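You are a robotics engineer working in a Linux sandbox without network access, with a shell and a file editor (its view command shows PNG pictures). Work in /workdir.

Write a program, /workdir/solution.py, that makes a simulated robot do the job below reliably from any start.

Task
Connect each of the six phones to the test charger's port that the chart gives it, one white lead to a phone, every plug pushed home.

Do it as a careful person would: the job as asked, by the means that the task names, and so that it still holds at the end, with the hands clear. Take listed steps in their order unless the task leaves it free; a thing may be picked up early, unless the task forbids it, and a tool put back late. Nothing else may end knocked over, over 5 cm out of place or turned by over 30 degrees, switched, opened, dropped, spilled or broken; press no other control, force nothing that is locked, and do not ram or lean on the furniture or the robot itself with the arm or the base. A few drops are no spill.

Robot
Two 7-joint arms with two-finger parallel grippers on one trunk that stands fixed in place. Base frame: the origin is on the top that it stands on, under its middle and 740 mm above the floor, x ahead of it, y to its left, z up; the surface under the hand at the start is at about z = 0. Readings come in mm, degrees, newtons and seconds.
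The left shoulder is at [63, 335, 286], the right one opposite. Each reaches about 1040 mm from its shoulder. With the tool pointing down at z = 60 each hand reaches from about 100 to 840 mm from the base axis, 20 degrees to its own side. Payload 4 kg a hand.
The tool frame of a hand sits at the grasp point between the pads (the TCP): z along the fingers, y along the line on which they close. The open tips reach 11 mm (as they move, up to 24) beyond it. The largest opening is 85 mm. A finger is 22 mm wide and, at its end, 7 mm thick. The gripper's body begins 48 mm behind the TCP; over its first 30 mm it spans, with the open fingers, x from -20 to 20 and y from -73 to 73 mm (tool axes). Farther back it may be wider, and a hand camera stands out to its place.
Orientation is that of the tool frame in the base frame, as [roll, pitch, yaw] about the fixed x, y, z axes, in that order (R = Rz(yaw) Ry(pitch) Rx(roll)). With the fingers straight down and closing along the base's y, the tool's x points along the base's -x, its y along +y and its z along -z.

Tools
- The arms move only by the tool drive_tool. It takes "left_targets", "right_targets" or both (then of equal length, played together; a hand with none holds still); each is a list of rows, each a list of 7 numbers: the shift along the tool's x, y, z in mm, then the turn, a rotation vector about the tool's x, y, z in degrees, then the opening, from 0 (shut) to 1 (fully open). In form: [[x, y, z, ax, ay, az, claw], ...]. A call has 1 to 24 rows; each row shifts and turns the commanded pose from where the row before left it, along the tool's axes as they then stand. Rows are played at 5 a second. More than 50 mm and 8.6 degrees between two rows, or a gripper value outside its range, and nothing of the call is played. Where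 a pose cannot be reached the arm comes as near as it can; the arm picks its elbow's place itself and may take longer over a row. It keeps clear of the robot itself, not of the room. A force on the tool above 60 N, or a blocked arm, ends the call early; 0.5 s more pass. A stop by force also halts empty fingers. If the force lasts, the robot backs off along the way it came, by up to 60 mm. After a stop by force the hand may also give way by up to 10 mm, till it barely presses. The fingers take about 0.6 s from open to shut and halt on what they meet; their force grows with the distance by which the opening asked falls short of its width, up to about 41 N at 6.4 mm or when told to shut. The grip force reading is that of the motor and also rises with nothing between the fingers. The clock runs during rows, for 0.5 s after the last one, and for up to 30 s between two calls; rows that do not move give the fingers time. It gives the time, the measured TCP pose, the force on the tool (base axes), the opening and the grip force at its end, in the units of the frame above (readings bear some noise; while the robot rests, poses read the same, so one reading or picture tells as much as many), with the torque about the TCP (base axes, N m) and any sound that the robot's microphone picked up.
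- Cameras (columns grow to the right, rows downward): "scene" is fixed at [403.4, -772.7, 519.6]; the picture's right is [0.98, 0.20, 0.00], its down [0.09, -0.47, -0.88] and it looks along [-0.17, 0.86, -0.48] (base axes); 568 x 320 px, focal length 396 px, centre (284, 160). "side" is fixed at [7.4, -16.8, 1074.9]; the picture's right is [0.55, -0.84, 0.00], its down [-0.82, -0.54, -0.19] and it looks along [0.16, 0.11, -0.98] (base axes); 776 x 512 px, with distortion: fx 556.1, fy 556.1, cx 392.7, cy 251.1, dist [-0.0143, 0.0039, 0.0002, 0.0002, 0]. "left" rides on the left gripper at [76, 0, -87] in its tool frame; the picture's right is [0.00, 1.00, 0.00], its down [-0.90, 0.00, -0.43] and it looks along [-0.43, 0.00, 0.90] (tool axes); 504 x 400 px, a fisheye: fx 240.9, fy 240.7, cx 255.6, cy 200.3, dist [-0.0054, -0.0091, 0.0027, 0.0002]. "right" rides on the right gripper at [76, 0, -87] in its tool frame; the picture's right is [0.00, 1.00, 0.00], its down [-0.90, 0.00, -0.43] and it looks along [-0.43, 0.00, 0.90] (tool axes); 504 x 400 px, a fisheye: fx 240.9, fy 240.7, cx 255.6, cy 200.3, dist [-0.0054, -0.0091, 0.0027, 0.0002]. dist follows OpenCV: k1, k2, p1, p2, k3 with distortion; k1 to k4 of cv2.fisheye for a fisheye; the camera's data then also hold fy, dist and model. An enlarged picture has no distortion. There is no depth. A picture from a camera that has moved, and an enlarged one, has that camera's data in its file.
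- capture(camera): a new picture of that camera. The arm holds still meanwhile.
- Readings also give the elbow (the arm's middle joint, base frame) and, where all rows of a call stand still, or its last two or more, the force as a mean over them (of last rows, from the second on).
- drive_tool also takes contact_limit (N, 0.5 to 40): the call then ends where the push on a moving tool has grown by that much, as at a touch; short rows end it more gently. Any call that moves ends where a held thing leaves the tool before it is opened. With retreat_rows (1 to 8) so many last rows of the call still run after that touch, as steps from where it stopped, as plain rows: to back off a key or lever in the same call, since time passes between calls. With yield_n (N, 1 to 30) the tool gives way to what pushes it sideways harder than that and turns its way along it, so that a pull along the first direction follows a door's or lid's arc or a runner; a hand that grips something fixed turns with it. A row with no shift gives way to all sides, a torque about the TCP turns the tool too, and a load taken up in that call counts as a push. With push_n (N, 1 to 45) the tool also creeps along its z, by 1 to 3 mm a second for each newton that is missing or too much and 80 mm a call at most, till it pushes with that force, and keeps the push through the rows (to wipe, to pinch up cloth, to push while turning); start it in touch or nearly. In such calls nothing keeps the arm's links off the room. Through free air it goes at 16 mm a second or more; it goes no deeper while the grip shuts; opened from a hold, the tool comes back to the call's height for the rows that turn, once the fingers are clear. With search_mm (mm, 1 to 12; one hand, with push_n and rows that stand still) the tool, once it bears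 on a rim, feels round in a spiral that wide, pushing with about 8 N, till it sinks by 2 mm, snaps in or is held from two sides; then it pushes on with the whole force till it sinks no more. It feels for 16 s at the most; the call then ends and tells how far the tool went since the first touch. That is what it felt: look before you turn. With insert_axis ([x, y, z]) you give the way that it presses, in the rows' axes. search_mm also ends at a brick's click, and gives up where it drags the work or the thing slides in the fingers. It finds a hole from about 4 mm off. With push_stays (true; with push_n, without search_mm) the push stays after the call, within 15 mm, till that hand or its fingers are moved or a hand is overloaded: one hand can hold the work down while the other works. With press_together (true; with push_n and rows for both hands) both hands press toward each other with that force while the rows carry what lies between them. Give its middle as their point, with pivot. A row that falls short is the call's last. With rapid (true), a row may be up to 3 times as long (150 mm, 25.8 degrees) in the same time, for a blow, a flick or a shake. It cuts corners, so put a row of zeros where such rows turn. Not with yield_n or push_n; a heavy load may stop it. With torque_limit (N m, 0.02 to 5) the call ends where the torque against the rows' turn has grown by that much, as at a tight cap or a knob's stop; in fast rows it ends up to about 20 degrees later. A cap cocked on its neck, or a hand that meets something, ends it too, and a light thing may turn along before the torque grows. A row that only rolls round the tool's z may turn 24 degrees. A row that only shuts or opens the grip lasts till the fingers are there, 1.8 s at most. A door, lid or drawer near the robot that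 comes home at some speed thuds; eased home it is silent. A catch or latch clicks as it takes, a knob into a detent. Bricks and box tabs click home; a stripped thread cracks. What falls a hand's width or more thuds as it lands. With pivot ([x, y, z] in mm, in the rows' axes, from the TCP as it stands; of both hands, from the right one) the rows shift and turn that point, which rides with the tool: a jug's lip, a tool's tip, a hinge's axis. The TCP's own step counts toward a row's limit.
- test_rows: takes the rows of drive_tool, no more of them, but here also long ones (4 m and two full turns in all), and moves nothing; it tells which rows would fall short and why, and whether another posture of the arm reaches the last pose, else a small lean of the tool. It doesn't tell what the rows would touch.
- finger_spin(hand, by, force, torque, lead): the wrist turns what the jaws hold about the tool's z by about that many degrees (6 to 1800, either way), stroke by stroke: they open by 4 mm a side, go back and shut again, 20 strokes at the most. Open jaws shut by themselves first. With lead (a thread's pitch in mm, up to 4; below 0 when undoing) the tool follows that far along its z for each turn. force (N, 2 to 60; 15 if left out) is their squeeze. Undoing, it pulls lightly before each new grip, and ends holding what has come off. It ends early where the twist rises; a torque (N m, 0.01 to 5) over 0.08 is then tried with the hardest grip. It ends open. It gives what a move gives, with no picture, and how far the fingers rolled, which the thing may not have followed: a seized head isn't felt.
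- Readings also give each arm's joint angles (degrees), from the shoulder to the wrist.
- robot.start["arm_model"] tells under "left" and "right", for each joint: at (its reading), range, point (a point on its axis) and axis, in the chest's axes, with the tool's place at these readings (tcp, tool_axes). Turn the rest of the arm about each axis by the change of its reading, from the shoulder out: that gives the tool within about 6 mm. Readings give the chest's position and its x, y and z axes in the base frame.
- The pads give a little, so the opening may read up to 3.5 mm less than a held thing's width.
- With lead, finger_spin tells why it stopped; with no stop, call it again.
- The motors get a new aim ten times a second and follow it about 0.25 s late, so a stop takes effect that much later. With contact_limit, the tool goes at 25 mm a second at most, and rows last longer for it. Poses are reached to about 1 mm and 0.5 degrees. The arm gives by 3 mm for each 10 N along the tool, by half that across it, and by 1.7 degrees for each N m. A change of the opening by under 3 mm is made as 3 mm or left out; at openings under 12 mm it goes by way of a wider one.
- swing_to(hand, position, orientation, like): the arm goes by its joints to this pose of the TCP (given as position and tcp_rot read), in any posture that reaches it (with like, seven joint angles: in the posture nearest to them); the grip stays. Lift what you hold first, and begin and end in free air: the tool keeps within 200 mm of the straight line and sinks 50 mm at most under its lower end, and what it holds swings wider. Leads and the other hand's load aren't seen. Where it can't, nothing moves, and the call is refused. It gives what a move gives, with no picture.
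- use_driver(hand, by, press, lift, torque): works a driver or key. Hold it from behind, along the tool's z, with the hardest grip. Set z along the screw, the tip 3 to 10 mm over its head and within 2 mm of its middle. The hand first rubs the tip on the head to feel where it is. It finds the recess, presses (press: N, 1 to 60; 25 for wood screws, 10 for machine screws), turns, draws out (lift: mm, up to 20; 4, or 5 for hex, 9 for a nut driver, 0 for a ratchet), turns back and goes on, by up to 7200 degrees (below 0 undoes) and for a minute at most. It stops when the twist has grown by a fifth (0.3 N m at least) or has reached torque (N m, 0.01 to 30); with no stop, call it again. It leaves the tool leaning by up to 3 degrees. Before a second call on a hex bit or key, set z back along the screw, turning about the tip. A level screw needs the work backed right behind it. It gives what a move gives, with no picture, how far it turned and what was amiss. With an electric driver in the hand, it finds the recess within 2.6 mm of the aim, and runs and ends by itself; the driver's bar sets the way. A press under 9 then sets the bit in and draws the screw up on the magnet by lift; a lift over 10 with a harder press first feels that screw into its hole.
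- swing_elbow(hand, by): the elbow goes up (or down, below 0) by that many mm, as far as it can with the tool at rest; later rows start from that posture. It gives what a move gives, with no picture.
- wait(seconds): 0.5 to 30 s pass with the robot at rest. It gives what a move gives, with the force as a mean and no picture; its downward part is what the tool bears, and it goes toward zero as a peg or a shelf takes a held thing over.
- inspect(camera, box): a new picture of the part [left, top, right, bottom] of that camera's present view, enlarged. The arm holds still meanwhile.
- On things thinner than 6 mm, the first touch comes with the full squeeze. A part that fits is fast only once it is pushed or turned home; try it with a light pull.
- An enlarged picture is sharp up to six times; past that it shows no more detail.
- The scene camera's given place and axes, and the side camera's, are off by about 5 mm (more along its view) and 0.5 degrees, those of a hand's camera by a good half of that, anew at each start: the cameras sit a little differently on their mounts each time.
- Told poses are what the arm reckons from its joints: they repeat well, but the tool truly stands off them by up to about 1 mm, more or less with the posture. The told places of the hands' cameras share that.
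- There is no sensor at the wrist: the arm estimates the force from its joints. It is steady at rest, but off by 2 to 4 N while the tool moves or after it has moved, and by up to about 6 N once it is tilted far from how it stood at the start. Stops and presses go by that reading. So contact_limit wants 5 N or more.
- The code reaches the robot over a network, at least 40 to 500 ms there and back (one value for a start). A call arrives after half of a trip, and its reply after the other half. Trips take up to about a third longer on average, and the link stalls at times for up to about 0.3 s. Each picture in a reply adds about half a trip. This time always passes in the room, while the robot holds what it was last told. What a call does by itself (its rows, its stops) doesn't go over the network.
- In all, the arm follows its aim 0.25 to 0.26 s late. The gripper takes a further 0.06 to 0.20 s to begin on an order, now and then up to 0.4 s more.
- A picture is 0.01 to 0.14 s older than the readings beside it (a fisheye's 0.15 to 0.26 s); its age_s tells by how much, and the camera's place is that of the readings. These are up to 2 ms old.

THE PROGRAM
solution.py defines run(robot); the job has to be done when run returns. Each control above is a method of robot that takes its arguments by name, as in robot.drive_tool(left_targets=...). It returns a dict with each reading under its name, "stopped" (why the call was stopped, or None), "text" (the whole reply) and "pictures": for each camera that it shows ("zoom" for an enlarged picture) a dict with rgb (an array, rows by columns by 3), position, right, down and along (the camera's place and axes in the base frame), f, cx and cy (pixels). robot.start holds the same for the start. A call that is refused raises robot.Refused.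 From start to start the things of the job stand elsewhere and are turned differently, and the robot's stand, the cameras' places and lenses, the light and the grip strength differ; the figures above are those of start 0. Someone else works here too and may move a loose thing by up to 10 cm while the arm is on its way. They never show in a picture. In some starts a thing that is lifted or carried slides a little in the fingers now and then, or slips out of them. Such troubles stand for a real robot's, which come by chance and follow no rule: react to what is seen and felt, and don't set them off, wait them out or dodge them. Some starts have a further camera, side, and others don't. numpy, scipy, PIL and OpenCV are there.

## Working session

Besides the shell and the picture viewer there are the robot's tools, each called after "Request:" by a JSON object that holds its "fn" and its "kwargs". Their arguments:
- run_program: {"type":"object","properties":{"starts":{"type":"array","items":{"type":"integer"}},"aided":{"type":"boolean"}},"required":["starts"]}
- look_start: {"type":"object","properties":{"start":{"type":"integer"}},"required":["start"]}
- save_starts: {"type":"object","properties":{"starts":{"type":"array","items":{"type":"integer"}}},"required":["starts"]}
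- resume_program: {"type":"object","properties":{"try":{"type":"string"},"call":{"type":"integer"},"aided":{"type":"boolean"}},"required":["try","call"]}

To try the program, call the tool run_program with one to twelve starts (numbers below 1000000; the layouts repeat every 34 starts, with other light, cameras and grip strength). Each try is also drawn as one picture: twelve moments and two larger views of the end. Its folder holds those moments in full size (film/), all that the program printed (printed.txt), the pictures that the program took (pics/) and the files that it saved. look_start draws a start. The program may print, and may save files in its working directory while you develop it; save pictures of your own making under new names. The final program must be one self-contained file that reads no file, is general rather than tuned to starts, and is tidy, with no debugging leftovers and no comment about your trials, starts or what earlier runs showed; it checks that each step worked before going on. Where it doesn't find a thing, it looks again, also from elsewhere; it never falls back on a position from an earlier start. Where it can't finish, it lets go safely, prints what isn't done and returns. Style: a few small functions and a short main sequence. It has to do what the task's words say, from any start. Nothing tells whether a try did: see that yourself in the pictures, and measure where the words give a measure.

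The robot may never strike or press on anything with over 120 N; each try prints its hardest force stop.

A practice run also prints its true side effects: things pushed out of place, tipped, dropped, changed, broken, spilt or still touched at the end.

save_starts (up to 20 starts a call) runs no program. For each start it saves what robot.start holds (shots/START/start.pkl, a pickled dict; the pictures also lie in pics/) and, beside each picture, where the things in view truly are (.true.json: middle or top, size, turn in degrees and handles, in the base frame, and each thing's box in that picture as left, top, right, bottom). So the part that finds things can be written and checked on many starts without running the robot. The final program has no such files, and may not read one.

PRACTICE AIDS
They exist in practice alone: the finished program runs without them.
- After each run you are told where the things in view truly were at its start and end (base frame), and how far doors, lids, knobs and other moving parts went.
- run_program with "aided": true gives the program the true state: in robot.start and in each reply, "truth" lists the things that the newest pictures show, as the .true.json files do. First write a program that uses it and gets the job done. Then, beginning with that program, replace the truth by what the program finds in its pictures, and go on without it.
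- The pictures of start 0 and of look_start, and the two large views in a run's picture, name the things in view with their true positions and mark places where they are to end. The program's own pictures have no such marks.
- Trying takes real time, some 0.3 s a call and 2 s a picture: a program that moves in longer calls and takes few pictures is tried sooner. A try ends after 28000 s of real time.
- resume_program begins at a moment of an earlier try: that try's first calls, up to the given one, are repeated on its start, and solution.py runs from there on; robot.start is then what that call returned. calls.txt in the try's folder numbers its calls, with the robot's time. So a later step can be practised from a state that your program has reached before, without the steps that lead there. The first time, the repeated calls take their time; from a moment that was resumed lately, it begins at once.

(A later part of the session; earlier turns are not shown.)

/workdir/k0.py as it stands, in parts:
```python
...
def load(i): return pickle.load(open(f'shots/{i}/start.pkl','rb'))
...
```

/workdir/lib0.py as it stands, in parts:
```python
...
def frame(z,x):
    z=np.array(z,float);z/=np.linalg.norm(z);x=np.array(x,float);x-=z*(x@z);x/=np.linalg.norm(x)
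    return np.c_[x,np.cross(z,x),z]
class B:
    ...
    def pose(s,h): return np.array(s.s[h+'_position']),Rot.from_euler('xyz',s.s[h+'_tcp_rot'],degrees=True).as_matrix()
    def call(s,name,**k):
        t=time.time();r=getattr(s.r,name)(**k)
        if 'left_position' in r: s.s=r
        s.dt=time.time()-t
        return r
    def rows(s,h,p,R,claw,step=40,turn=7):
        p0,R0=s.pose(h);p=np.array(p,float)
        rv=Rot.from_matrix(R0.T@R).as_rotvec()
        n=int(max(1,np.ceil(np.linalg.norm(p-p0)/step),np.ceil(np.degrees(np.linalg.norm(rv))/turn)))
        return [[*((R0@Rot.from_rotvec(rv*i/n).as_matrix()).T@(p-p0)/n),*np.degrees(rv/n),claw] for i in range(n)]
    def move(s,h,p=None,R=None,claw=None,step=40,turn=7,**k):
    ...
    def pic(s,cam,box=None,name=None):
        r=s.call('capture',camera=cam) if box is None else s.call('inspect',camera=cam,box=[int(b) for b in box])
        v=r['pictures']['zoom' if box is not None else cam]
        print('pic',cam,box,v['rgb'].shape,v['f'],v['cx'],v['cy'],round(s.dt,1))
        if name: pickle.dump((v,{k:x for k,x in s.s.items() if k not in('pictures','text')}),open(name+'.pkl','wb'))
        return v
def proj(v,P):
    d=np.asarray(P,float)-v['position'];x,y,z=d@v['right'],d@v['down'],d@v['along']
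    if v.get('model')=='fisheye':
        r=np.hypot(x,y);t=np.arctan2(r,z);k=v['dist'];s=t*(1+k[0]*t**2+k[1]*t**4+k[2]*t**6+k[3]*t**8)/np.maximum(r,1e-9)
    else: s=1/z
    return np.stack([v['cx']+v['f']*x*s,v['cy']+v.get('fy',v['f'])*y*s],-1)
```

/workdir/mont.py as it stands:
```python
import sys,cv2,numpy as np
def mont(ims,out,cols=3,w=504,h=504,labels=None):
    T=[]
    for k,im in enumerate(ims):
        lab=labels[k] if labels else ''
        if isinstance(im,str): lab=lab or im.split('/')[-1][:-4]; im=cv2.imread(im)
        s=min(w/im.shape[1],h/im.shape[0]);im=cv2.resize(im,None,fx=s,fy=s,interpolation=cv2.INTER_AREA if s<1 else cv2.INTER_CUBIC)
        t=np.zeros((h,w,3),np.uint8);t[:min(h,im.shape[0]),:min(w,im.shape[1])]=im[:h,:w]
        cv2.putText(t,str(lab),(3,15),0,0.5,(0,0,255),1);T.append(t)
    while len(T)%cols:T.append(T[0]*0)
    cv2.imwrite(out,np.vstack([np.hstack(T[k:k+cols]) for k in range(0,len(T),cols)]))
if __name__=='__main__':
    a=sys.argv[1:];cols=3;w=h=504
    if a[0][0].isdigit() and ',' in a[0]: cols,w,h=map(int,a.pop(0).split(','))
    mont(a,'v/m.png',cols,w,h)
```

View /workdir/v/m.png

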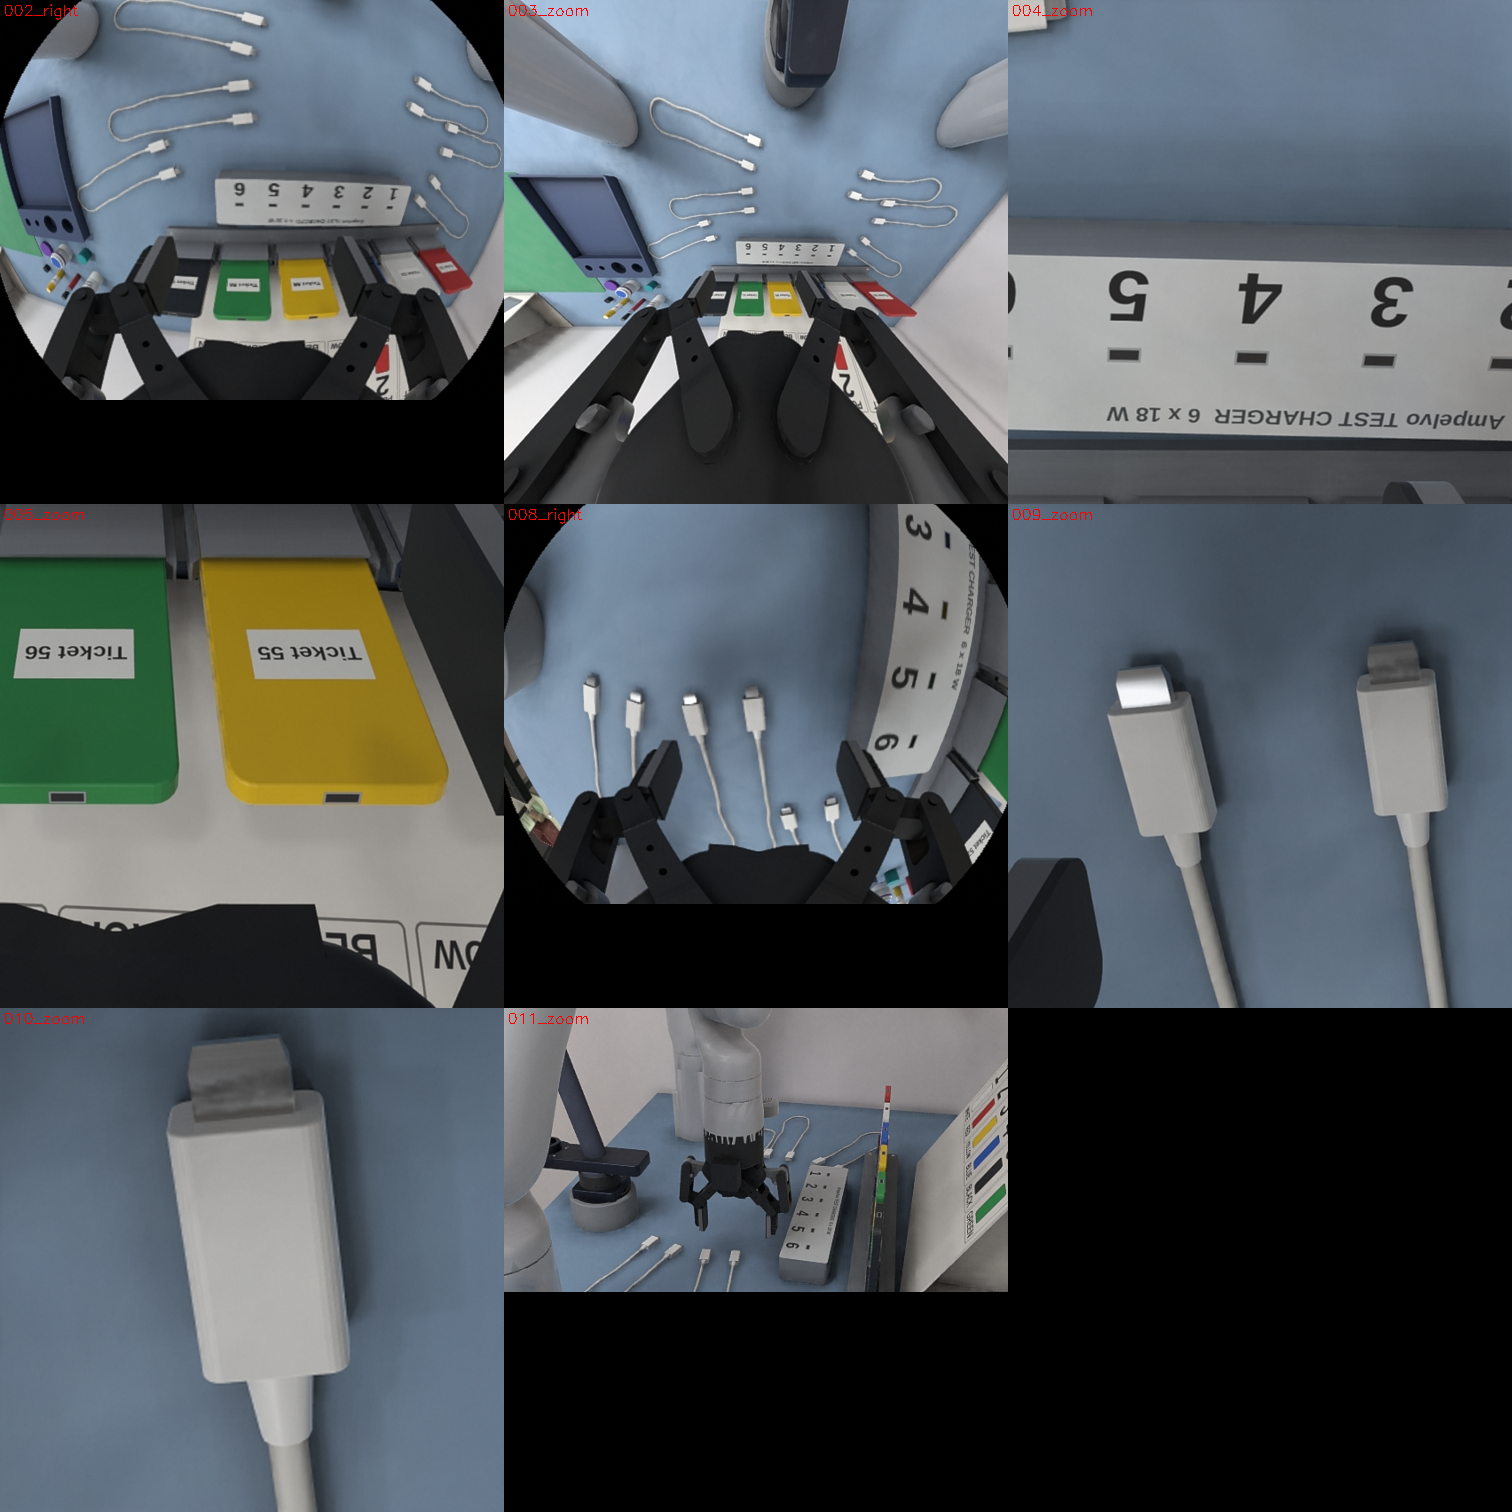

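```bash
cd /workdir; cat >> lib0.py <<'E'
def ray(v,uv):
    uv=np.asarray(uv,float);x=(uv[...,0]-v['cx'])/v['f'];y=(uv[...,1]-v['cy'])/v.get('fy',v['f'])
    z=np.ones_like(x)
    if v.get('model')=='fisheye':
        r=np.hypot(x,y);t=r.copy();k=v['dist']
        for _ in range(6): t=r/(1+k[0]*t**2+k[1]*t**4+k[2]*t**6+k[3]*t**8)
        s=np.sin(t)/np.maximum(r,1e-9);x=x*s;y=y*s;z=np.cos(t)
    return x[...,None]*v['right']+y[...,None]*v['down']+z[...,None]*v['along']
def onz(v,uv,z):
    d=ray(v,uv);return v['position']+d*((z-v['position'][2])/d[...,2])[...,None]
def loadpic(f):
    import json,cv2
    v=json.load(open(f+'.json'));v={k:(np.array(x) if isinstance(x,list) else x) for k,x in v.items()};v['rgb']=cv2.imread(f+'.png')[...,::-1].copy();return v
E
cat > solution.py <<'E'
import sys,os
sys.path.insert(0,'/workdir')
from lib0 import *
def run(robot):
    b=B(robot)
    D=frame([0,0,-1],[-1,0,0])
    def zoom(cam,P,w,name=None):
        v=b.pic(cam);c=proj(v,P);b.pic(cam,[max(0,c[0]-w),max(0,c[1]-w*.8),c[0]+w,c[1]+w*.8],name)
    b.move('left',[330,330,330],D)
    b.move('right',[270,-60,220],D)
    a=np.array([-np.sin(np.radians(6)),np.cos(np.radians(6)),0])
    c=np.array([227,-77,0])+a*14
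    G=frame([0,0,-1],a)
    b.move('right',c+[0,0,60],G,claw=0.35)
    b.move('right',c+[0,0,15],G,contact_limit=6)
    print(b.pose('right'))
    b.move('right',b.pose('right')[0]+[0,0,3],G)
    b.pic('right')
    b.move('right',claw=0)
    zoom('right',c+[0,0,4],50)
    b.move('right',c+[0,0,100],G)
    b.pic('scene',[150,80,360,290])
    b.move('right',c+[0,50,250],G)
    b.pic('scene',[150,20,360,290])
    b.move('right',[200,50,250],frame([0,0,-1],[1,0,0]))
    b.move('right',[200,50,250],frame([0,1,-1],[0,-1,0]))
    b.pic('scene')
    b.pic('side')
    P=b.pose('right');P=P[0]+P[1][:,2]*20
    A=np.array([0,-1,-1])/2**.5
    b.move('left',P-A*150,frame(A,[0,-1,1]),claw=0.4)
    b.pic('scene');b.pic('side');b.pic('left');b.pic('right')
E
python3 -c "
from lib0 import *
v=loadpic('runs/003_start0/pics/010_zoom')
for n,p,z in [('front L',(168,128),7),('front R',(325,110),7),('rear L',(204,374),7),('rear R',(349,360),7),('tipL',(190,65),5.5),('tipR',(290,55),5.5),('relief',(290,435),5.5),('cab',(272,470),2),('cab',(316,470),2)]: print(n,onz(v,p,z))
"
```

```text
front L [219.54 -65.09   7.  ]
front R [232.35 -63.49   7.  ]
rear L [221.92 -88.58   7.  ]
rear R [234.53 -87.17   7.  ]
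tipL [221.39 -60.15   5.5 ]
tipR [229.52 -59.28   5.5 ]
relief [229.37 -95.89   5.5 ]
cab [ 227.66 -102.07    2.  ]
cab [ 231.73 -102.07    2.  ]
```

Request:
{"fn": "run_program", "kwargs": {"starts": [0]}}

```text
start 0: the program ran to its end; ended at 25 s after 22 calls; force stops 0; side effects: cr lead4 b is still touched; picture: runs/004_start0/film.png
truly, at the start (base frame, mm): white charging lead middle [184.0, 283.0, 2.0]; charging lead plug middle [154.0, 182.0, 4.0], turned -16.0 degrees; charging lead plug middle [194.0, 170.0, 4.0], turned -16.0 degrees; white charging lead middle [239.0, 362.0, 2.0]; charging lead plug middle [210.0, 256.0, 4.0], turned -4.0 degrees; charging lead plug middle [252.0, 252.0, 4.0], turned -4.0 degrees; white charging lead middle [379.0, 320.0, 2.0]; charging lead plug middle [306.0, 240.0, 4.0], turned -34.0 degrees; charging lead plug middle [341.0, 216.0, 4.0], turned -34.0 degrees; white charging lead middle [82.0, -174.0, 2.0]; charging lead plug middle [97.0, -65.0, 4.0], turned -19.0 degrees; charging lead plug middle [136.0, -79.0, 4.0], turned -19.0 degrees; white charging lead middle [217.0, -187.0, 2.0]; charging lead plug middle [185.0, -81.0, 4.0], turned 6.0 degrees; charging lead plug middle [227.0, -77.0, 4.0], turned 6.0 degrees; white charging lead middle [315.0, -290.0, 2.0]
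truly, at the end (base frame, mm): white charging lead middle [184.0, 283.0, 2.0]; charging lead plug middle [154.0, 182.0, 4.0], turned -16.0 degrees; charging lead plug middle [194.0, 170.0, 4.0], turned -16.0 degrees; white charging lead middle [239.0, 362.0, 2.0]; charging lead plug middle [210.0, 256.0, 4.0], turned -4.0 degrees; charging lead plug middle [252.0, 252.0, 4.0], turned -4.0 degrees; white charging lead middle [379.0, 320.0, 2.0]; charging lead plug middle [306.0, 240.0, 4.0], turned -34.0 degrees; charging lead plug middle [341.0, 216.0, 4.0], turned -34.0 degrees; white charging lead middle [82.0, -174.0, 2.0]; charging lead plug middle [97.0, -65.0, 4.0], turned -19.0 degrees; charging lead plug middle [136.0, -79.0, 4.0], turned -19.0 degrees; white charging lead middle [185.0, 114.0, 137.0]; charging lead plug middle [174.0, -2.0, 12.0], turned -78.0 degrees; charging lead plug middle [200.0, 77.0, 243.0], turned -178.0 degrees; white charging lead middle [315.0, -290.0, 2.0]
[ 0.1 -0.1  0. ] 0.32 F [1.1, 1.2, 0.8] open 85.0 0.1 q [34.7, 11.7, -20.6, 111.7, 5.1, 57.3, 122.4] None t 4.1 1.4 []
right to [225.54 -63.08  60.  ] err [-0.44  0.18  0.3 ] 0.41 F [-0.5, 1.7, 0.5] open 29.7 0.0 q [58.4, 27.4, 0.7, 129.8, -1.1, 23.2, 38.9] None t 7.2 2.6 []
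right to [225.54 -63.08  15.  ] err [-0.04 -0.12  8.5 ] 0.33 F [0.5, -0.1, 2.4] open 29.7 0.1 q [57.9, 33.4, 0.1, 131.7, -0.9, 14.6, 38.9] stopped in row 2 (right hand): the force on the tool changed by as much as was asked; the commanded pose now lies on the row's line, as far along as the tool got t 9.6 2.1 []
(array([225.5, -63.2,  23.5]), array([[-0.1 ,  0.99,  0.  ],
       [ 0.99,  0.1 ,  0.01],
       [ 0.01,  0.  , -1.  ]]))
right to [225.5 -63.2  26.5] err [-0.1  0.2  0.4] 0.17 F [0.7, 1.2, 0.1] open 29.7 0.1 q [58.7, 32.9, 0.7, 131.3, -0.7, 15.8, 38.5] None t 10.4 0.7 []
pic right None (400, 504, 3) 240.9 255.6 200.3 0.7
right to [225.4 -63.   26.9] err [ 0.   0.  -0.1] 0.51 F [0.5, 0.6, 0.2] open 12.9 40.9 q [57.9, 33.1, 0.1, 130.9, -0.9, 16.4, 38.9] None t 11.6 1.7 []
pic right None (400, 504, 3) 240.9 255.6 200.3 0.7
pic right [np.float64(205.69958106543223), np.float64(199.5412383055605), np.float64(305.6995810654322), np.float64(279.5412383055605)] (504, 504, 3) 1151.6 255.0 56.5 0.6
right to [225.54 -63.08 100.  ] err [-0.44  0.28  0.  ] 0.33 F [0.6, 1.1, -0.3] open 12.9 40.5 q [58.0, 21.0, 0.0, 127.9, 0.0, 30.9, 38.3] None t 12.8 2.5 []
pic scene [150, 80, 360, 290] (320, 568, 3) 603.1 328.2 121.9 0.7
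right to [225.54 -13.08 250.  ] err [ 0.16 -0.72  0.4 ] 0.24 F [0.7, -0.2, -0.2] open 12.9 41.5 q [60.3, 10.3, -2.2, 106.1, 0.5, 63.4, 33.6] None t 14.3 3.6 []
pic scene [150, 20, 360, 290] (320, 568, 3) 469.1 318.4 165.9 0.5
right to [200  50 250] err [ 0.   0.5 -0.5] 0.3 F [1.1, 0.5, 0.8] open 13.3 40.9 q [78.2, 16.4, 11.1, 98.3, -3.4, 65.6, -66.4] None t 17.7 9.8 []
right to [200  50 250] err [0.1 0.9 0.2] 0.36 F [-1.8, 2.8, 0.9] open 13.3 41.1 q [62.0, 0.9, 13.6, 138.5, -83.1, 28.6, -65.6] None t 21.3 11.4 []
pic scene None (320, 568, 3) 395.8 284.0 160.0 0.7
pic side None (512, 776, 3) 556.1 392.7 251.1 1.0
left to [200.07 171.16 342.17] err [40.73 49.84 -4.47] 30.66 F [-0.2, 0.4, 2.1] open 33.9 0.0 q [72.2, 35.4, 130.3, 119.8, -32.0, 117.7, -175.1] None t 24.3 5.1 []
pic scene None (320, 568, 3) 395.8 284.0 160.0 0.7
pic side None (512, 776, 3) 556.1 392.7 251.1 0.9
pic left None (400, 504, 3) 240.9 255.6 200.3 0.9
pic right None (400, 504, 3) 240.9 255.6 200.3 0.7
```

```bash
cd /workdir; python3 mont.py 4,480,420 $(ls runs/004_start0/pics/*.png | grep -v 000_)
```

```text
(no output)
```

View /workdir/v/m.png

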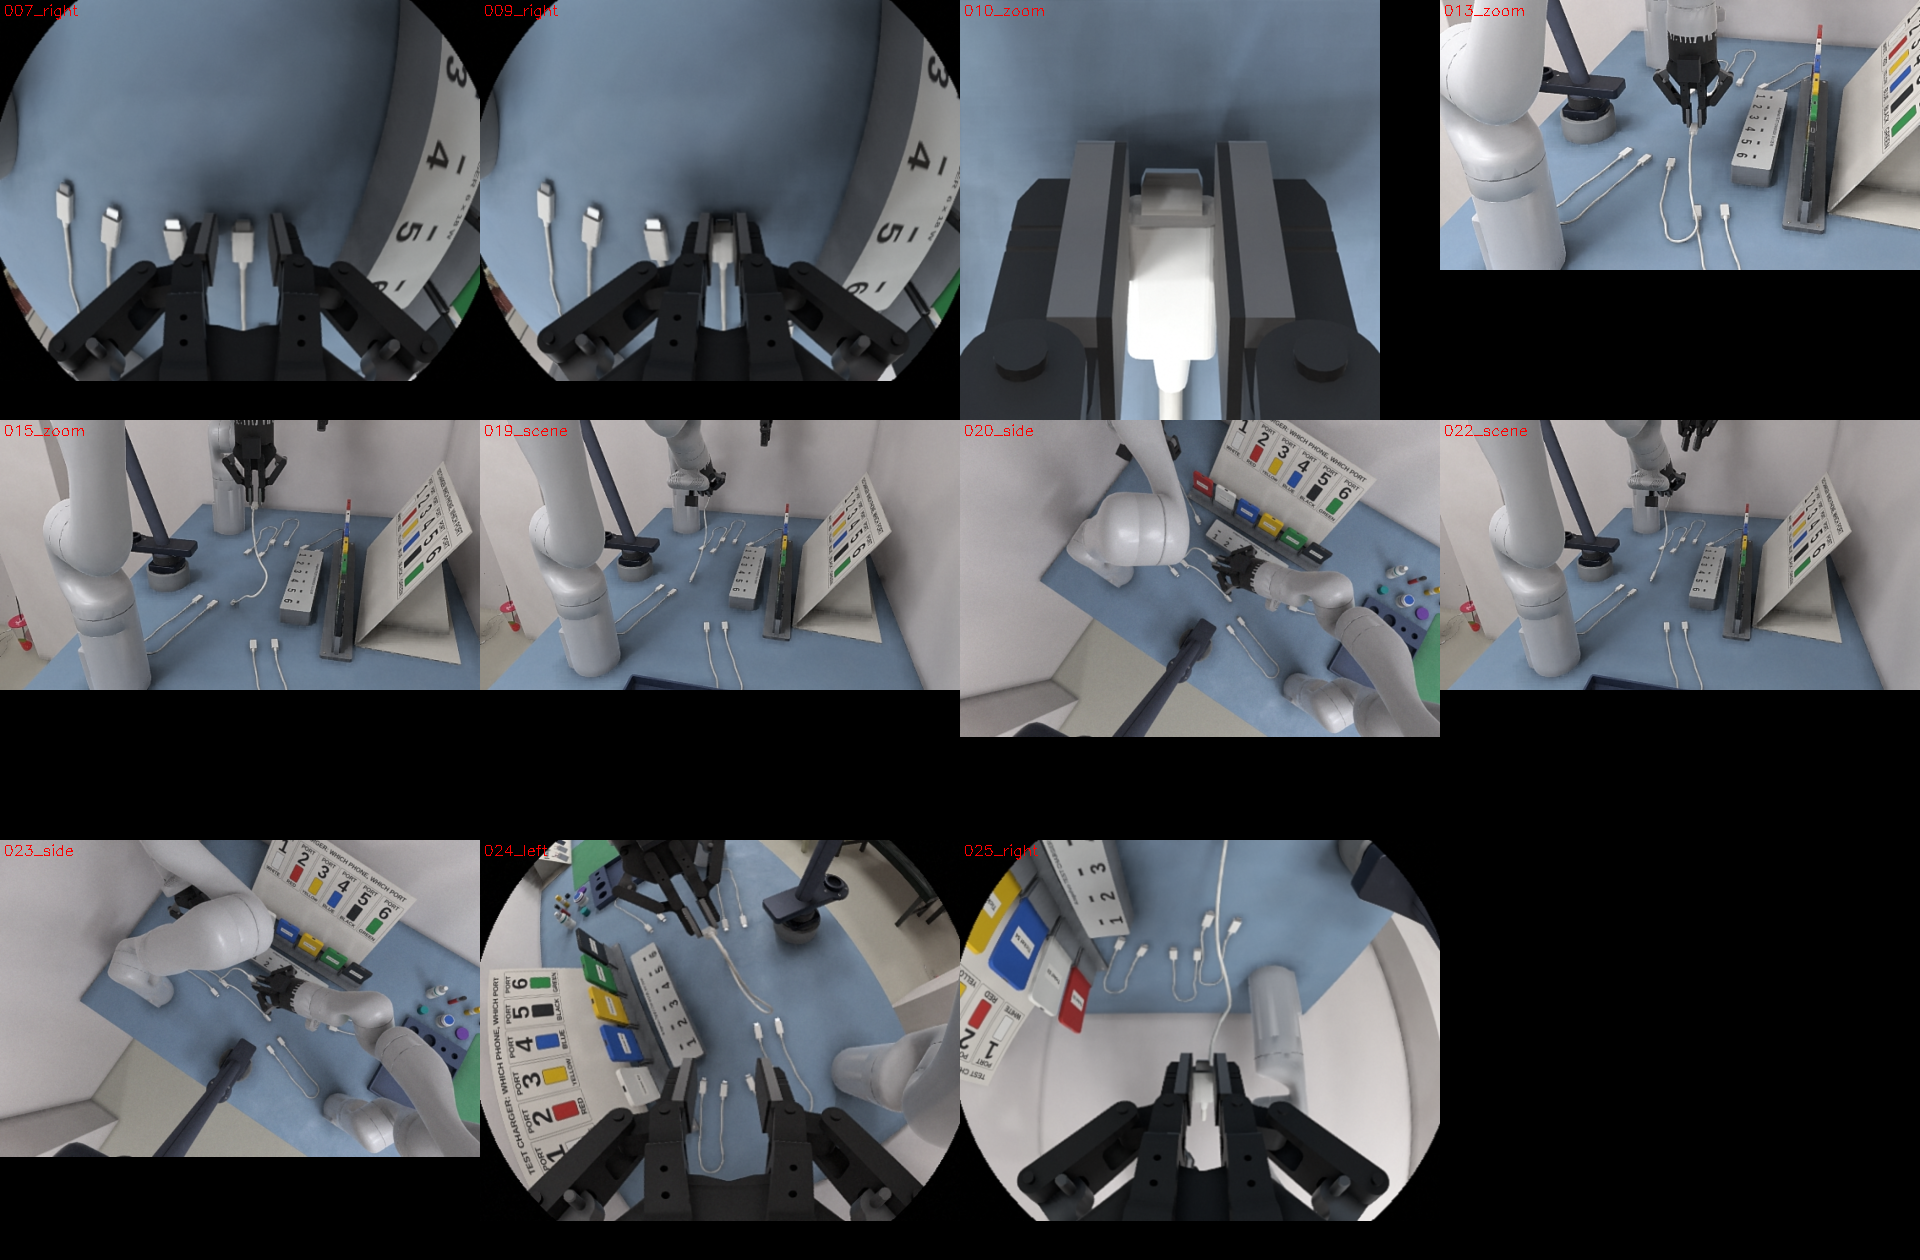

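```bash
cd /workdir
cat > solution.py <<'E'
import sys,os
sys.path.insert(0,'/workdir')
from lib0 import *
def both(b,pl,Rl,pr,Rr,claw):
    rl=b.rows('left',pl,Rl,claw);rr=b.rows('right',pr,Rr,claw);n=max(len(rl),len(rr))
    z=[0,0,0,0,0,0,claw]
    b.call('drive_tool',left_targets=[[float(v) for v in r] for r in rl+[z]*(n-len(rl))],right_targets=[[float(v) for v in r] for r in rr+[z]*(n-len(rr))])
def run(robot):
    import builtins;pr=builtins.print;builtins.print=lambda *a,**k:None
    b=B(robot);t=time.time()
    D=frame([0,0,-1],[-1,0,0])
    both(b,[350,330,320],D,[350,-30,320],D,0)
    for h in('left','right'):
        b.pic(h)
        b.pic(h,[56,20,256,220]);b.pic(h,[256,20,456,220]);b.pic(h,[156,60,356,260])
    both(b,[230,260,320],D,[230,-130,320],D,0)
    for h in('left','right'):
        b.pic(h)
    pr(t,time.time())
E
```

```text
(no output)
```

Request:
{"fn": "run_program", "kwargs": {"starts": [0,3,12,25]}}

```text
start 0: the program ran to its end; ended at 6 s after 12 calls; force stops 0; side effects: none; picture: runs/005_start0/film.png
truly, at the start (base frame, mm): white charging lead middle [184.0, 283.0, 2.0]; charging lead plug middle [154.0, 182.0, 4.0], turned -16.0 degrees; charging lead plug middle [194.0, 170.0, 4.0], turned -16.0 degrees; white charging lead middle [239.0, 362.0, 2.0]; charging lead plug middle [210.0, 256.0, 4.0], turned -4.0 degrees; charging lead plug middle [252.0, 252.0, 4.0], turned -4.0 degrees; white charging lead middle [379.0, 320.0, 2.0]; charging lead plug middle [306.0, 240.0, 4.0], turned -34.0 degrees; charging lead plug middle [341.0, 216.0, 4.0], turned -34.0 degrees; white charging lead middle [82.0, -174.0, 2.0]; charging lead plug middle [97.0, -65.0, 4.0], turned -19.0 degrees; charging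 lead plug middle [136.0, -79.0, 4.0], turned -19.0 degrees; white charging lead middle [217.0, -187.0, 2.0]; charging lead plug middle [185.0, -81.0, 4.0], turned 6.0 degrees; charging lead plug middle [227.0, -77.0, 4.0], turned 6.0 degrees; white charging lead middle [315.0, -290.0, 2.0]
truly, at the end (base frame, mm): white charging lead middle [184.0, 283.0, 2.0]; charging lead plug middle [154.0, 182.0, 4.0], turned -16.0 degrees; charging lead plug middle [194.0, 170.0, 4.0], turned -16.0 degrees; white charging lead middle [239.0, 362.0, 2.0]; charging lead plug middle [210.0, 256.0, 4.0], turned -4.0 degrees; charging lead plug middle [252.0, 252.0, 4.0], turned -4.0 degrees; white charging lead middle [379.0, 320.0, 2.0]; charging lead plug middle [306.0, 240.0, 4.0], turned -34.0 degrees; charging lead plug middle [341.0, 216.0, 4.0], turned -34.0 degrees; white charging lead middle [82.0, -174.0, 2.0]; charging lead plug middle [97.0, -65.0, 4.0], turned -19.0 degrees; charging lead plug middle [136.0, -79.0, 4.0], turned -19.0 degrees; white charging lead middle [217.0, -187.0, 2.0]; charging lead plug middle [185.0, -81.0, 4.0], turned 6.0 degrees; charging lead plug middle [227.0, -77.0, 4.0], turned 6.0 degrees; white charging lead middle [315.0, -290.0, 2.0]
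1798418549.3362548 1798418564.5579116

start 3: the program ran to its end; ended at 12 s after 12 calls; force stops 0; side effects: none; picture: runs/005_start3/film.png
truly, at the start (base frame, mm): white charging lead middle [101.0, 597.0, 2.0]; charging lead plug middle [131.0, 491.0, 4.0], turned 27.0 degrees; charging lead plug middle [169.0, 510.0, 4.0], turned 27.0 degrees; white charging lead middle [246.0, 672.0, 2.0]; charging lead plug middle [189.0, 578.0, 4.0], turned -21.0 degrees; charging lead plug middle [228.0, 563.0, 4.0], turned -21.0 degrees; white charging lead middle [344.0, 715.0, 2.0]; charging lead plug middle [386.0, 613.0, 4.0], turned 33.0 degrees; charging lead plug middle [421.0, 636.0, 4.0], turned 33.0 degrees; white charging lead middle [76.0, 140.0, 2.0]; charging lead plug middle [126.0, 239.0, 4.0], turned -38.0 degrees; charging lead plug middle [159.0, 213.0, 4.0], turned -38.0 degrees; white charging lead middle [251.0, 88.0, 2.0]; charging lead plug middle [268.0, 197.0, 4.0], turned -20.0 degrees; charging lead plug middle [307.0, 183.0, 4.0], turned -20.0 degrees; white charging lead middle [393.0, 84.0, 2.0]
truly, at the end (base frame, mm): white charging lead middle [101.0, 597.0, 2.0]; charging lead plug middle [131.0, 491.0, 4.0], turned 27.0 degrees; charging lead plug middle [169.0, 510.0, 4.0], turned 27.0 degrees; white charging lead middle [246.0, 672.0, 2.0]; charging lead plug middle [189.0, 578.0, 4.0], turned -21.0 degrees; charging lead plug middle [228.0, 563.0, 4.0], turned -21.0 degrees; white charging lead middle [344.0, 715.0, 2.0]; charging lead plug middle [386.0, 613.0, 4.0], turned 33.0 degrees; charging lead plug middle [421.0, 636.0, 4.0], turned 33.0 degrees; white charging lead middle [76.0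, 140.0, 2.0]; charging lead plug middle [126.0, 239.0, 4.0], turned -38.0 degrees; charging lead plug middle [159.0, 213.0, 4.0], turned -38.0 degrees; white charging lead middle [251.0, 88.0, 2.0]; charging lead plug middle [268.0, 197.0, 4.0], turned -20.0 degrees; charging lead plug middle [307.0, 183.0, 4.0], turned -20.0 degrees; white charging lead middle [393.0, 84.0, 2.0]
1798418549.179021 1798418570.0605462

start 12: the program ran to its end; ended at 11 s after 12 calls; force stops 0; side effects: none; picture: runs/005_start12/film.png
truly, at the start (base frame, mm): white charging lead middle [295.0, 197.0, 2.0]; charging lead plug middle [230.0, 109.0, 4.0], turned -25.0 degrees; charging lead plug middle [267.0, 90.0, 4.0], turned -25.0 degrees; white charging lead middle [297.0, 330.0, 3.0]; charging lead plug middle [265.0, 223.0, 4.0], turned -4.0 degrees; charging lead plug middle [310.0, 221.0, 4.0], turned -7.0 degrees; white charging lead middle [434.0, 319.0, 2.0]; charging lead plug middle [385.0, 220.0, 4.0], turned -15.0 degrees; charging lead plug middle [426.0, 210.0, 4.0], turned -15.0 degrees; white charging lead middle [263.0, -186.0, 3.0]; charging lead plug middle [220.0, -85.0, 4.0], turned 12.0 degrees; charging lead plug middle [261.0, -76.0, 4.0], turned 12.0 degrees; white charging lead middle [253.0, -329.0, 2.0]; charging lead plug middle [285.0, -223.0, 4.0], turned -28.0 degrees; charging lead plug middle [322.0, -243.0, 4.0], turned -28.0 degrees; white charging lead middle [354.0, -339.0, 2.0]
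truly, at the end (base frame, mm): white charging lead middle [295.0, 197.0, 2.0]; charging lead plug middle [230.0, 109.0, 4.0], turned -25.0 degrees; charging lead plug middle [267.0, 90.0, 4.0], turned -25.0 degrees; white charging lead middle [297.0, 330.0, 3.0]; charging lead plug middle [265.0, 223.0, 4.0], turned -4.0 degrees; charging lead plug middle [310.0, 221.0, 4.0], turned -7.0 degrees; white charging lead middle [434.0, 319.0, 2.0]; charging lead plug middle [385.0, 220.0, 4.0], turned -15.0 degrees; charging lead plug middle [426.0, 210.0, 4.0], turned -15.0 degrees; white charging lead middle [263.0, -186.0, 3.0]; charging lead plug middle [220.0, -85.0, 4.0], turned 12.0 degrees; charging lead plug middle [261.0, -76.0, 4.0], turned 12.0 degrees; white charging lead middle [253.0, -329.0, 2.0]; charging lead plug middle [285.0, -223.0, 4.0], turned -28.0 degrees; charging lead plug middle [322.0, -243.0, 4.0], turned -28.0 degrees; white charging lead middle [354.0, -339.0, 2.0]
1798418548.769491 1798418567.0667005

start 25: the program ran to its end; ended at 7 s after 12 calls; force stops 0; side effects: none; picture: runs/005_start25/film.png
truly, at the start (base frame, mm): white charging lead middle [81.0, 610.0, 2.0]; charging lead plug middle [92.0, 501.0, 4.0], turned 17.0 degrees; charging lead plug middle [132.0, 513.0, 4.0], turned 17.0 degrees; white charging lead middle [287.0, 578.0, 2.0]; charging lead plug middle [226.0, 487.0, 4.0], turned -23.0 degrees; charging lead plug middle [264.0, 470.0, 4.0], turned -23.0 degrees; white charging lead middle [321.0, 704.0, 3.0]; charging lead plug middle [301.0, 597.0, 4.0], turned 0.0 degrees; charging lead plug middle [343.0, 596.0, 4.0], turned 0.0 degrees; white charging lead middle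 [222.0, 55.0, 3.0]; charging lead plug middle [201.0, 161.0, 4.0], turned -6.0 degrees; charging lead plug middle [243.0, 157.0, 4.0], turned -6.0 degrees; white charging lead middle [208.0, 173.0, 2.0]; charging lead plug middle [181.0, 280.0, 4.0], turned 3.0 degrees; charging lead plug middle [223.0, 282.0, 4.0], turned 3.0 degrees; white charging lead middle [338.0, 82.0, 2.0]
truly, at the end (base frame, mm): white charging lead middle [81.0, 610.0, 2.0]; charging lead plug middle [92.0, 501.0, 4.0], turned 17.0 degrees; charging lead plug middle [132.0, 513.0, 4.0], turned 17.0 degrees; white charging lead middle [287.0, 578.0, 2.0]; charging lead plug middle [226.0, 487.0, 4.0], turned -23.0 degrees; charging lead plug middle [264.0, 470.0, 4.0], turned -23.0 degrees; white charging lead middle [321.0, 704.0, 3.0]; charging lead plug middle [301.0, 597.0, 4.0], turned 0.0 degrees; charging lead plug middle [343.0, 596.0, 4.0], turned 0.0 degrees; white charging lead middle [222.0, 55.0, 3.0]; charging lead plug middle [201.0, 161.0, 4.0], turned -6.0 degrees; charging lead plug middle [243.0, 157.0, 4.0], turned -6.0 degrees; white charging lead middle [208.0, 173.0, 2.0]; charging lead plug middle [181.0, 280.0, 4.0], turned 3.0 degrees; charging lead plug middle [223.0, 282.0, 4.0], turned 3.0 degrees; white charging lead middle [338.0, 82.0, 2.0]
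1798418548.9896307 1798418565.3724332
```

```bash
cd /workdir; ls runs; tail -n1 runs/*/printed.txt | cut -c1-100
```

```text
003_start0
004_start0
005_start0
005_start12
005_start25
005_start3
==> runs/003_start0/printed.txt <==
chest axes: [[1.0, 0.0, 0.0], [0.0, 1.0, 0.0], [0.0, 0.0, 1.0]]

==> runs/004_start0/printed.txt <==
pic right None (400, 504, 3) 240.9 255.6 200.3 0.7

==> runs/005_start0/printed.txt <==
1798418549.3362548 1798418564.5579116

==> runs/005_start12/printed.txt <==
1798418548.769491 1798418567.0667005

==> runs/005_start25/printed.txt <==
1798418548.9896307 1798418565.3724332

==> runs/005_start3/printed.txt <==
1798418549.179021 1798418570.0605462
```

```bash
cd /workdir; ls runs/005_start3/pics | grep png | tr '\n' ' '; python3 mont.py 4,480,400 $(for s in 3 12; do ls runs/005_start$s/pics/*.png | grep -v 000_ | sed -n '1p;4p;5p;8p;9p;10p;2p;7p'; done)
```

```text
000_left.png 000_right.png 000_scene.png 000_side.png 002_left.png 003_zoom.png 005_zoom.png 006_zoom.png 007_right.png 008_zoom.png 009_zoom.png 010_zoom.png 013_left.png 014_right.png 
```

View /workdir/v/m.png

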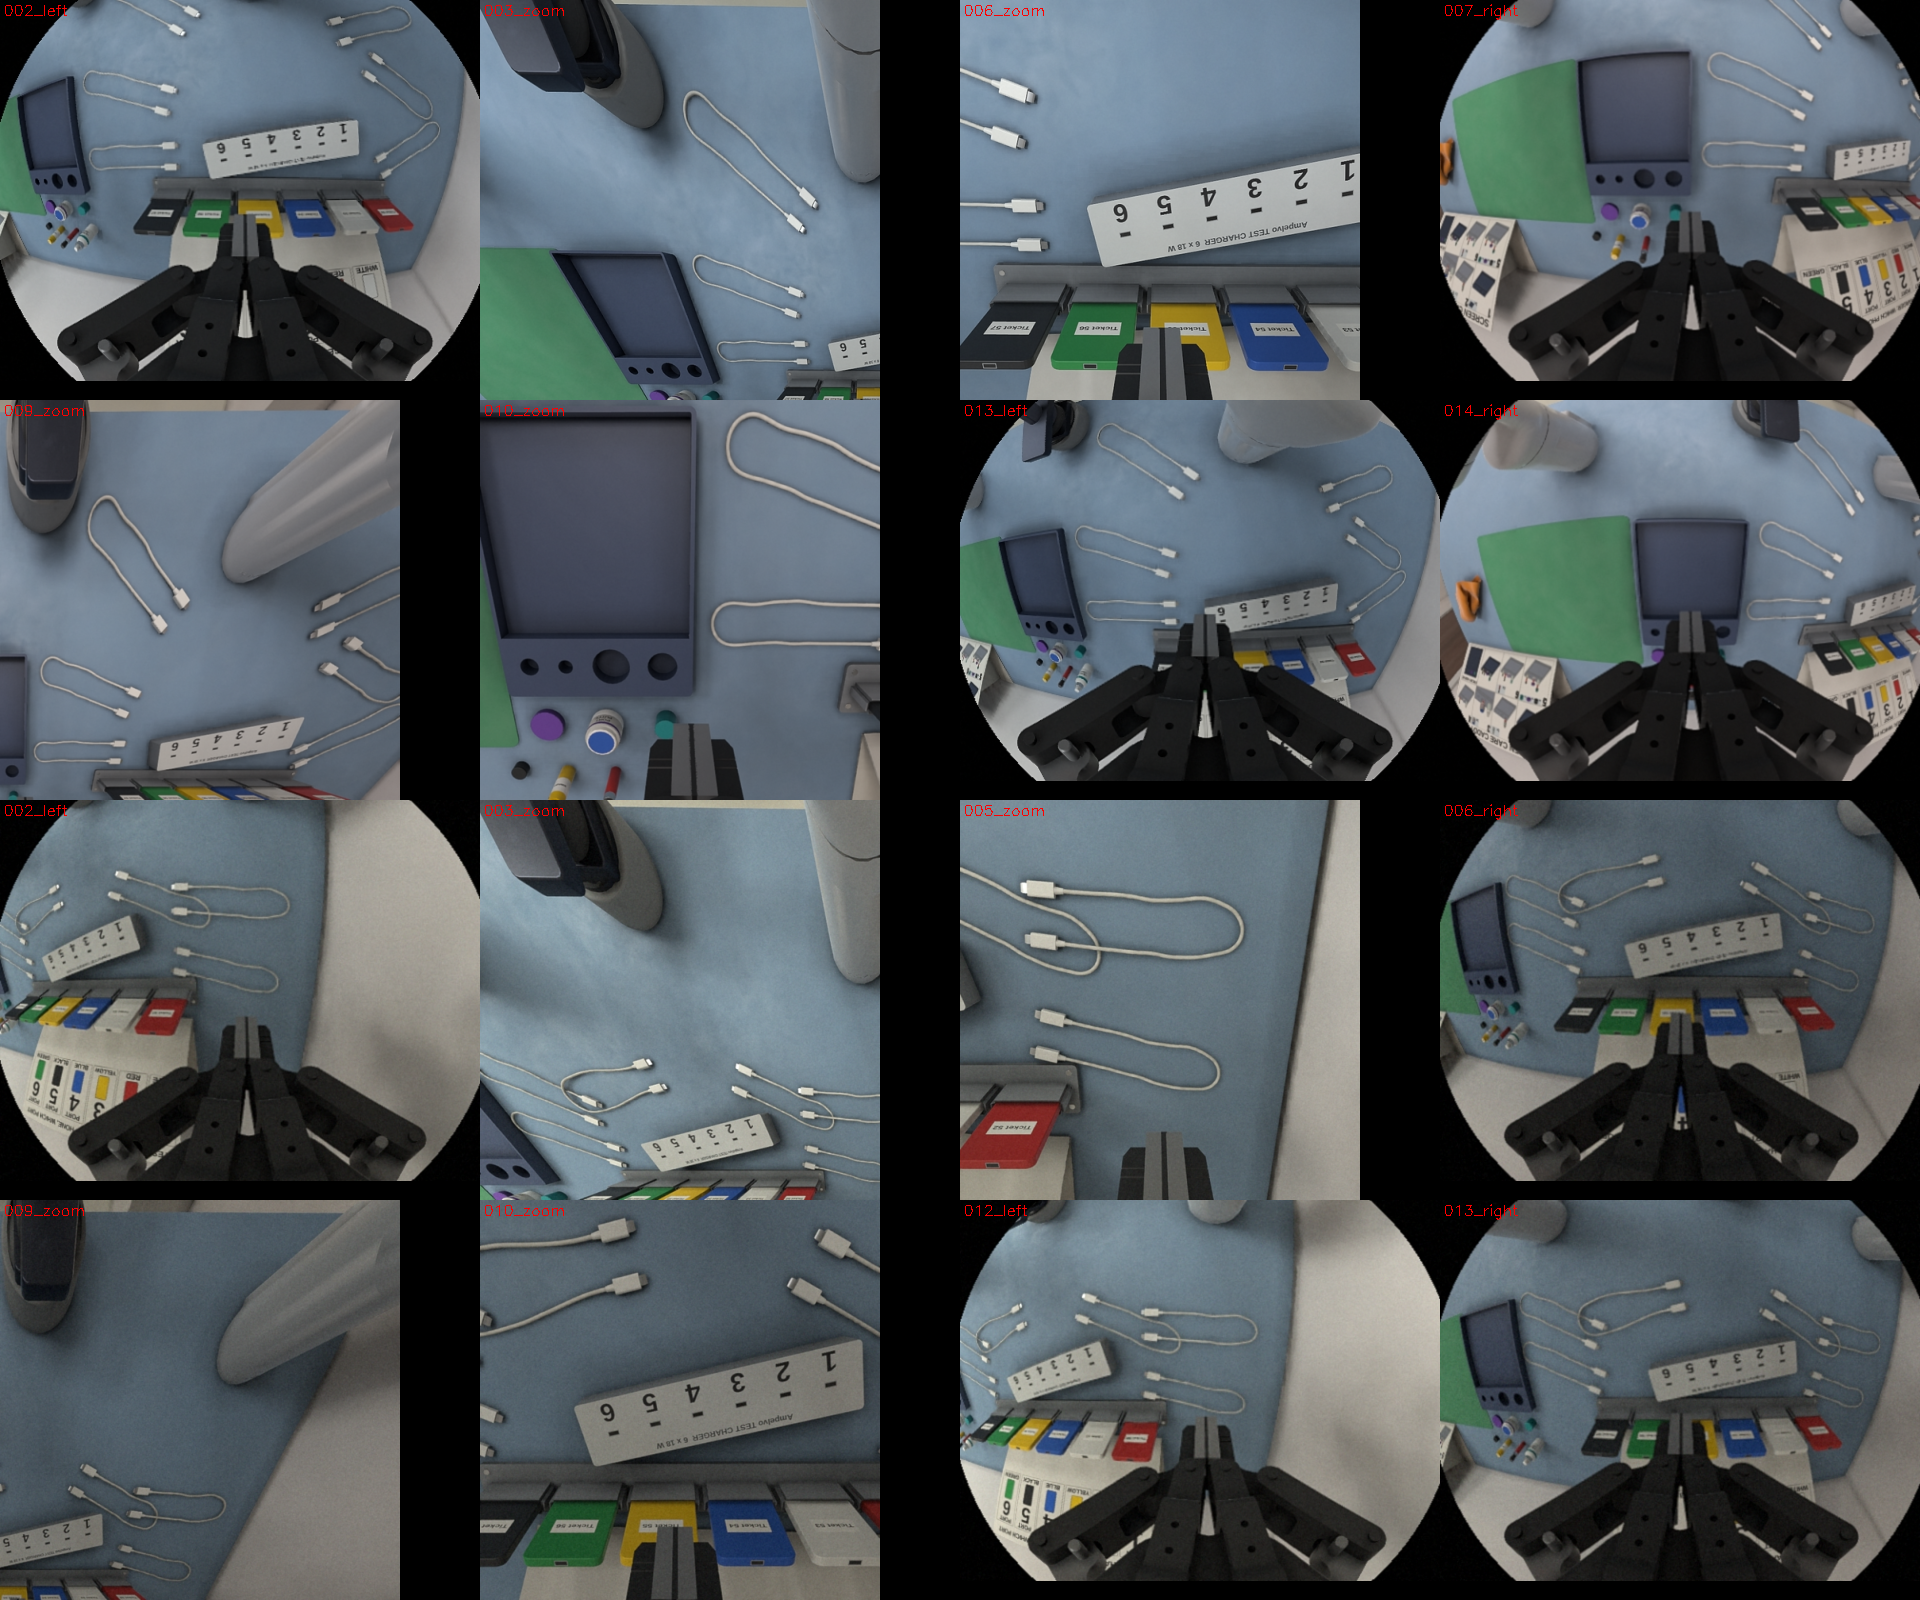

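```bash
cd /workdir; cat >> lib0.py <<'E'
def tri(obs):
    A=np.zeros((3,3));b=np.zeros(3)
    for v,uv in obs:
        d=ray(v,np.array(uv,float));d=d/np.linalg.norm(d);M=np.eye(3)-np.outer(d,d);A+=M;b+=M@v['position']
    P=np.linalg.solve(A,b);return P,[round(float(np.linalg.norm(proj(v,P)-uv)),1) for v,uv in obs]
def ortho(v,z,x0,x1,y0,y1,s=1):
    import cv2
    X,Y=np.meshgrid(np.arange(x1,x0,-1/s),np.arange(y1,y0,-1/s),indexing='ij')
    uv=proj(v,np.stack([X,Y,X*0+z],-1)).astype(np.float32)
    return cv2.remap(v['rgb'],uv[...,0],uv[...,1],cv2.INTER_CUBIC)
E
cat > solution.py <<'E'
import sys,os
sys.path.insert(0,'/workdir')
from lib0 import *
def run(robot):
    import builtins;pr=builtins.print;builtins.print=lambda *a,**k:None
    b=B(robot);t=time.time()
    D=frame([0,0,-1],[-1,0,0])
    b.move('left',[330,380,330],D)
    for y in (-100,-20,60,140):
        b.move('right',[400,y,240],D)
        b.pic('right',[176,40,336,200]);b.pic('right',[176,140,336,300])
    b.move('right',[250,-60,200],frame([0,0,-1],[-1,0,0]),claw=0.16)
    b.move('left',[250,200,200],frame([0,-1,-3],[0,-1,0]))
    b.pic('left');b.pic('left',[150,0,350,200]);b.pic('scene',[200,0,380,180])
    b.move('right',[250,-60,200],frame([0,0,-1],[0,1,0]))
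    b.pic('scene',[200,0,380,180])
E
```

```text
(no output)
```

Request:
{"fn": "run_program", "kwargs": {"starts": [0]}}

```text
start 0: the program ran to its end; ended at 18 s after 20 calls; force stops 0; side effects: none; picture: runs/006_start0/film.png
truly, at the start (base frame, mm): white charging lead middle [184.0, 283.0, 2.0]; charging lead plug middle [154.0, 182.0, 4.0], turned -16.0 degrees; charging lead plug middle [194.0, 170.0, 4.0], turned -16.0 degrees; white charging lead middle [239.0, 362.0, 2.0]; charging lead plug middle [210.0, 256.0, 4.0], turned -4.0 degrees; charging lead plug middle [252.0, 252.0, 4.0], turned -4.0 degrees; white charging lead middle [379.0, 320.0, 2.0]; charging lead plug middle [306.0, 240.0, 4.0], turned -34.0 degrees; charging lead plug middle [341.0, 216.0, 4.0], turned -34.0 degrees; white charging lead middle [82.0, -174.0, 2.0]; charging lead plug middle [97.0, -65.0, 4.0], turned -19.0 degrees; charging lead plug middle [136.0, -79.0, 4.0], turned -19.0 degrees; white charging lead middle [217.0, -187.0, 2.0]; charging lead plug middle [185.0, -81.0, 4.0], turned 6.0 degrees; charging lead plug middle [227.0, -77.0, 4.0], turned 6.0 degrees; white charging lead middle [315.0, -290.0, 2.0]
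truly, at the end (base frame, mm): white charging lead middle [184.0, 283.0, 2.0]; charging lead plug middle [154.0, 182.0, 4.0], turned -16.0 degrees; charging lead plug middle [194.0, 170.0, 4.0], turned -16.0 degrees; white charging lead middle [239.0, 362.0, 2.0]; charging lead plug middle [210.0, 256.0, 4.0], turned -4.0 degrees; charging lead plug middle [252.0, 252.0, 4.0], turned -4.0 degrees; white charging lead middle [379.0, 320.0, 2.0]; charging lead plug middle [306.0, 240.0, 4.0], turned -34.0 degrees; charging lead plug middle [341.0, 216.0, 4.0], turned -34.0 degrees; white charging lead middle [82.0, -174.0, 2.0]; charging lead plug middle [97.0, -65.0, 4.0], turned -19.0 degrees; charging lead plug middle [136.0, -79.0, 4.0], turned -19.0 degrees; white charging lead middle [217.0, -187.0, 2.0]; charging lead plug middle [185.0, -81.0, 4.0], turned 6.0 degrees; charging lead plug middle [227.0, -77.0, 4.0], turned 6.0 degrees; white charging lead middle [315.0, -290.0, 2.0]
```

```bash
cd /workdir; python3 mont.py 4,400,400 $(ls runs/006_start0/pics/*.png | grep -v 000_)
```

```text
(no output)
```

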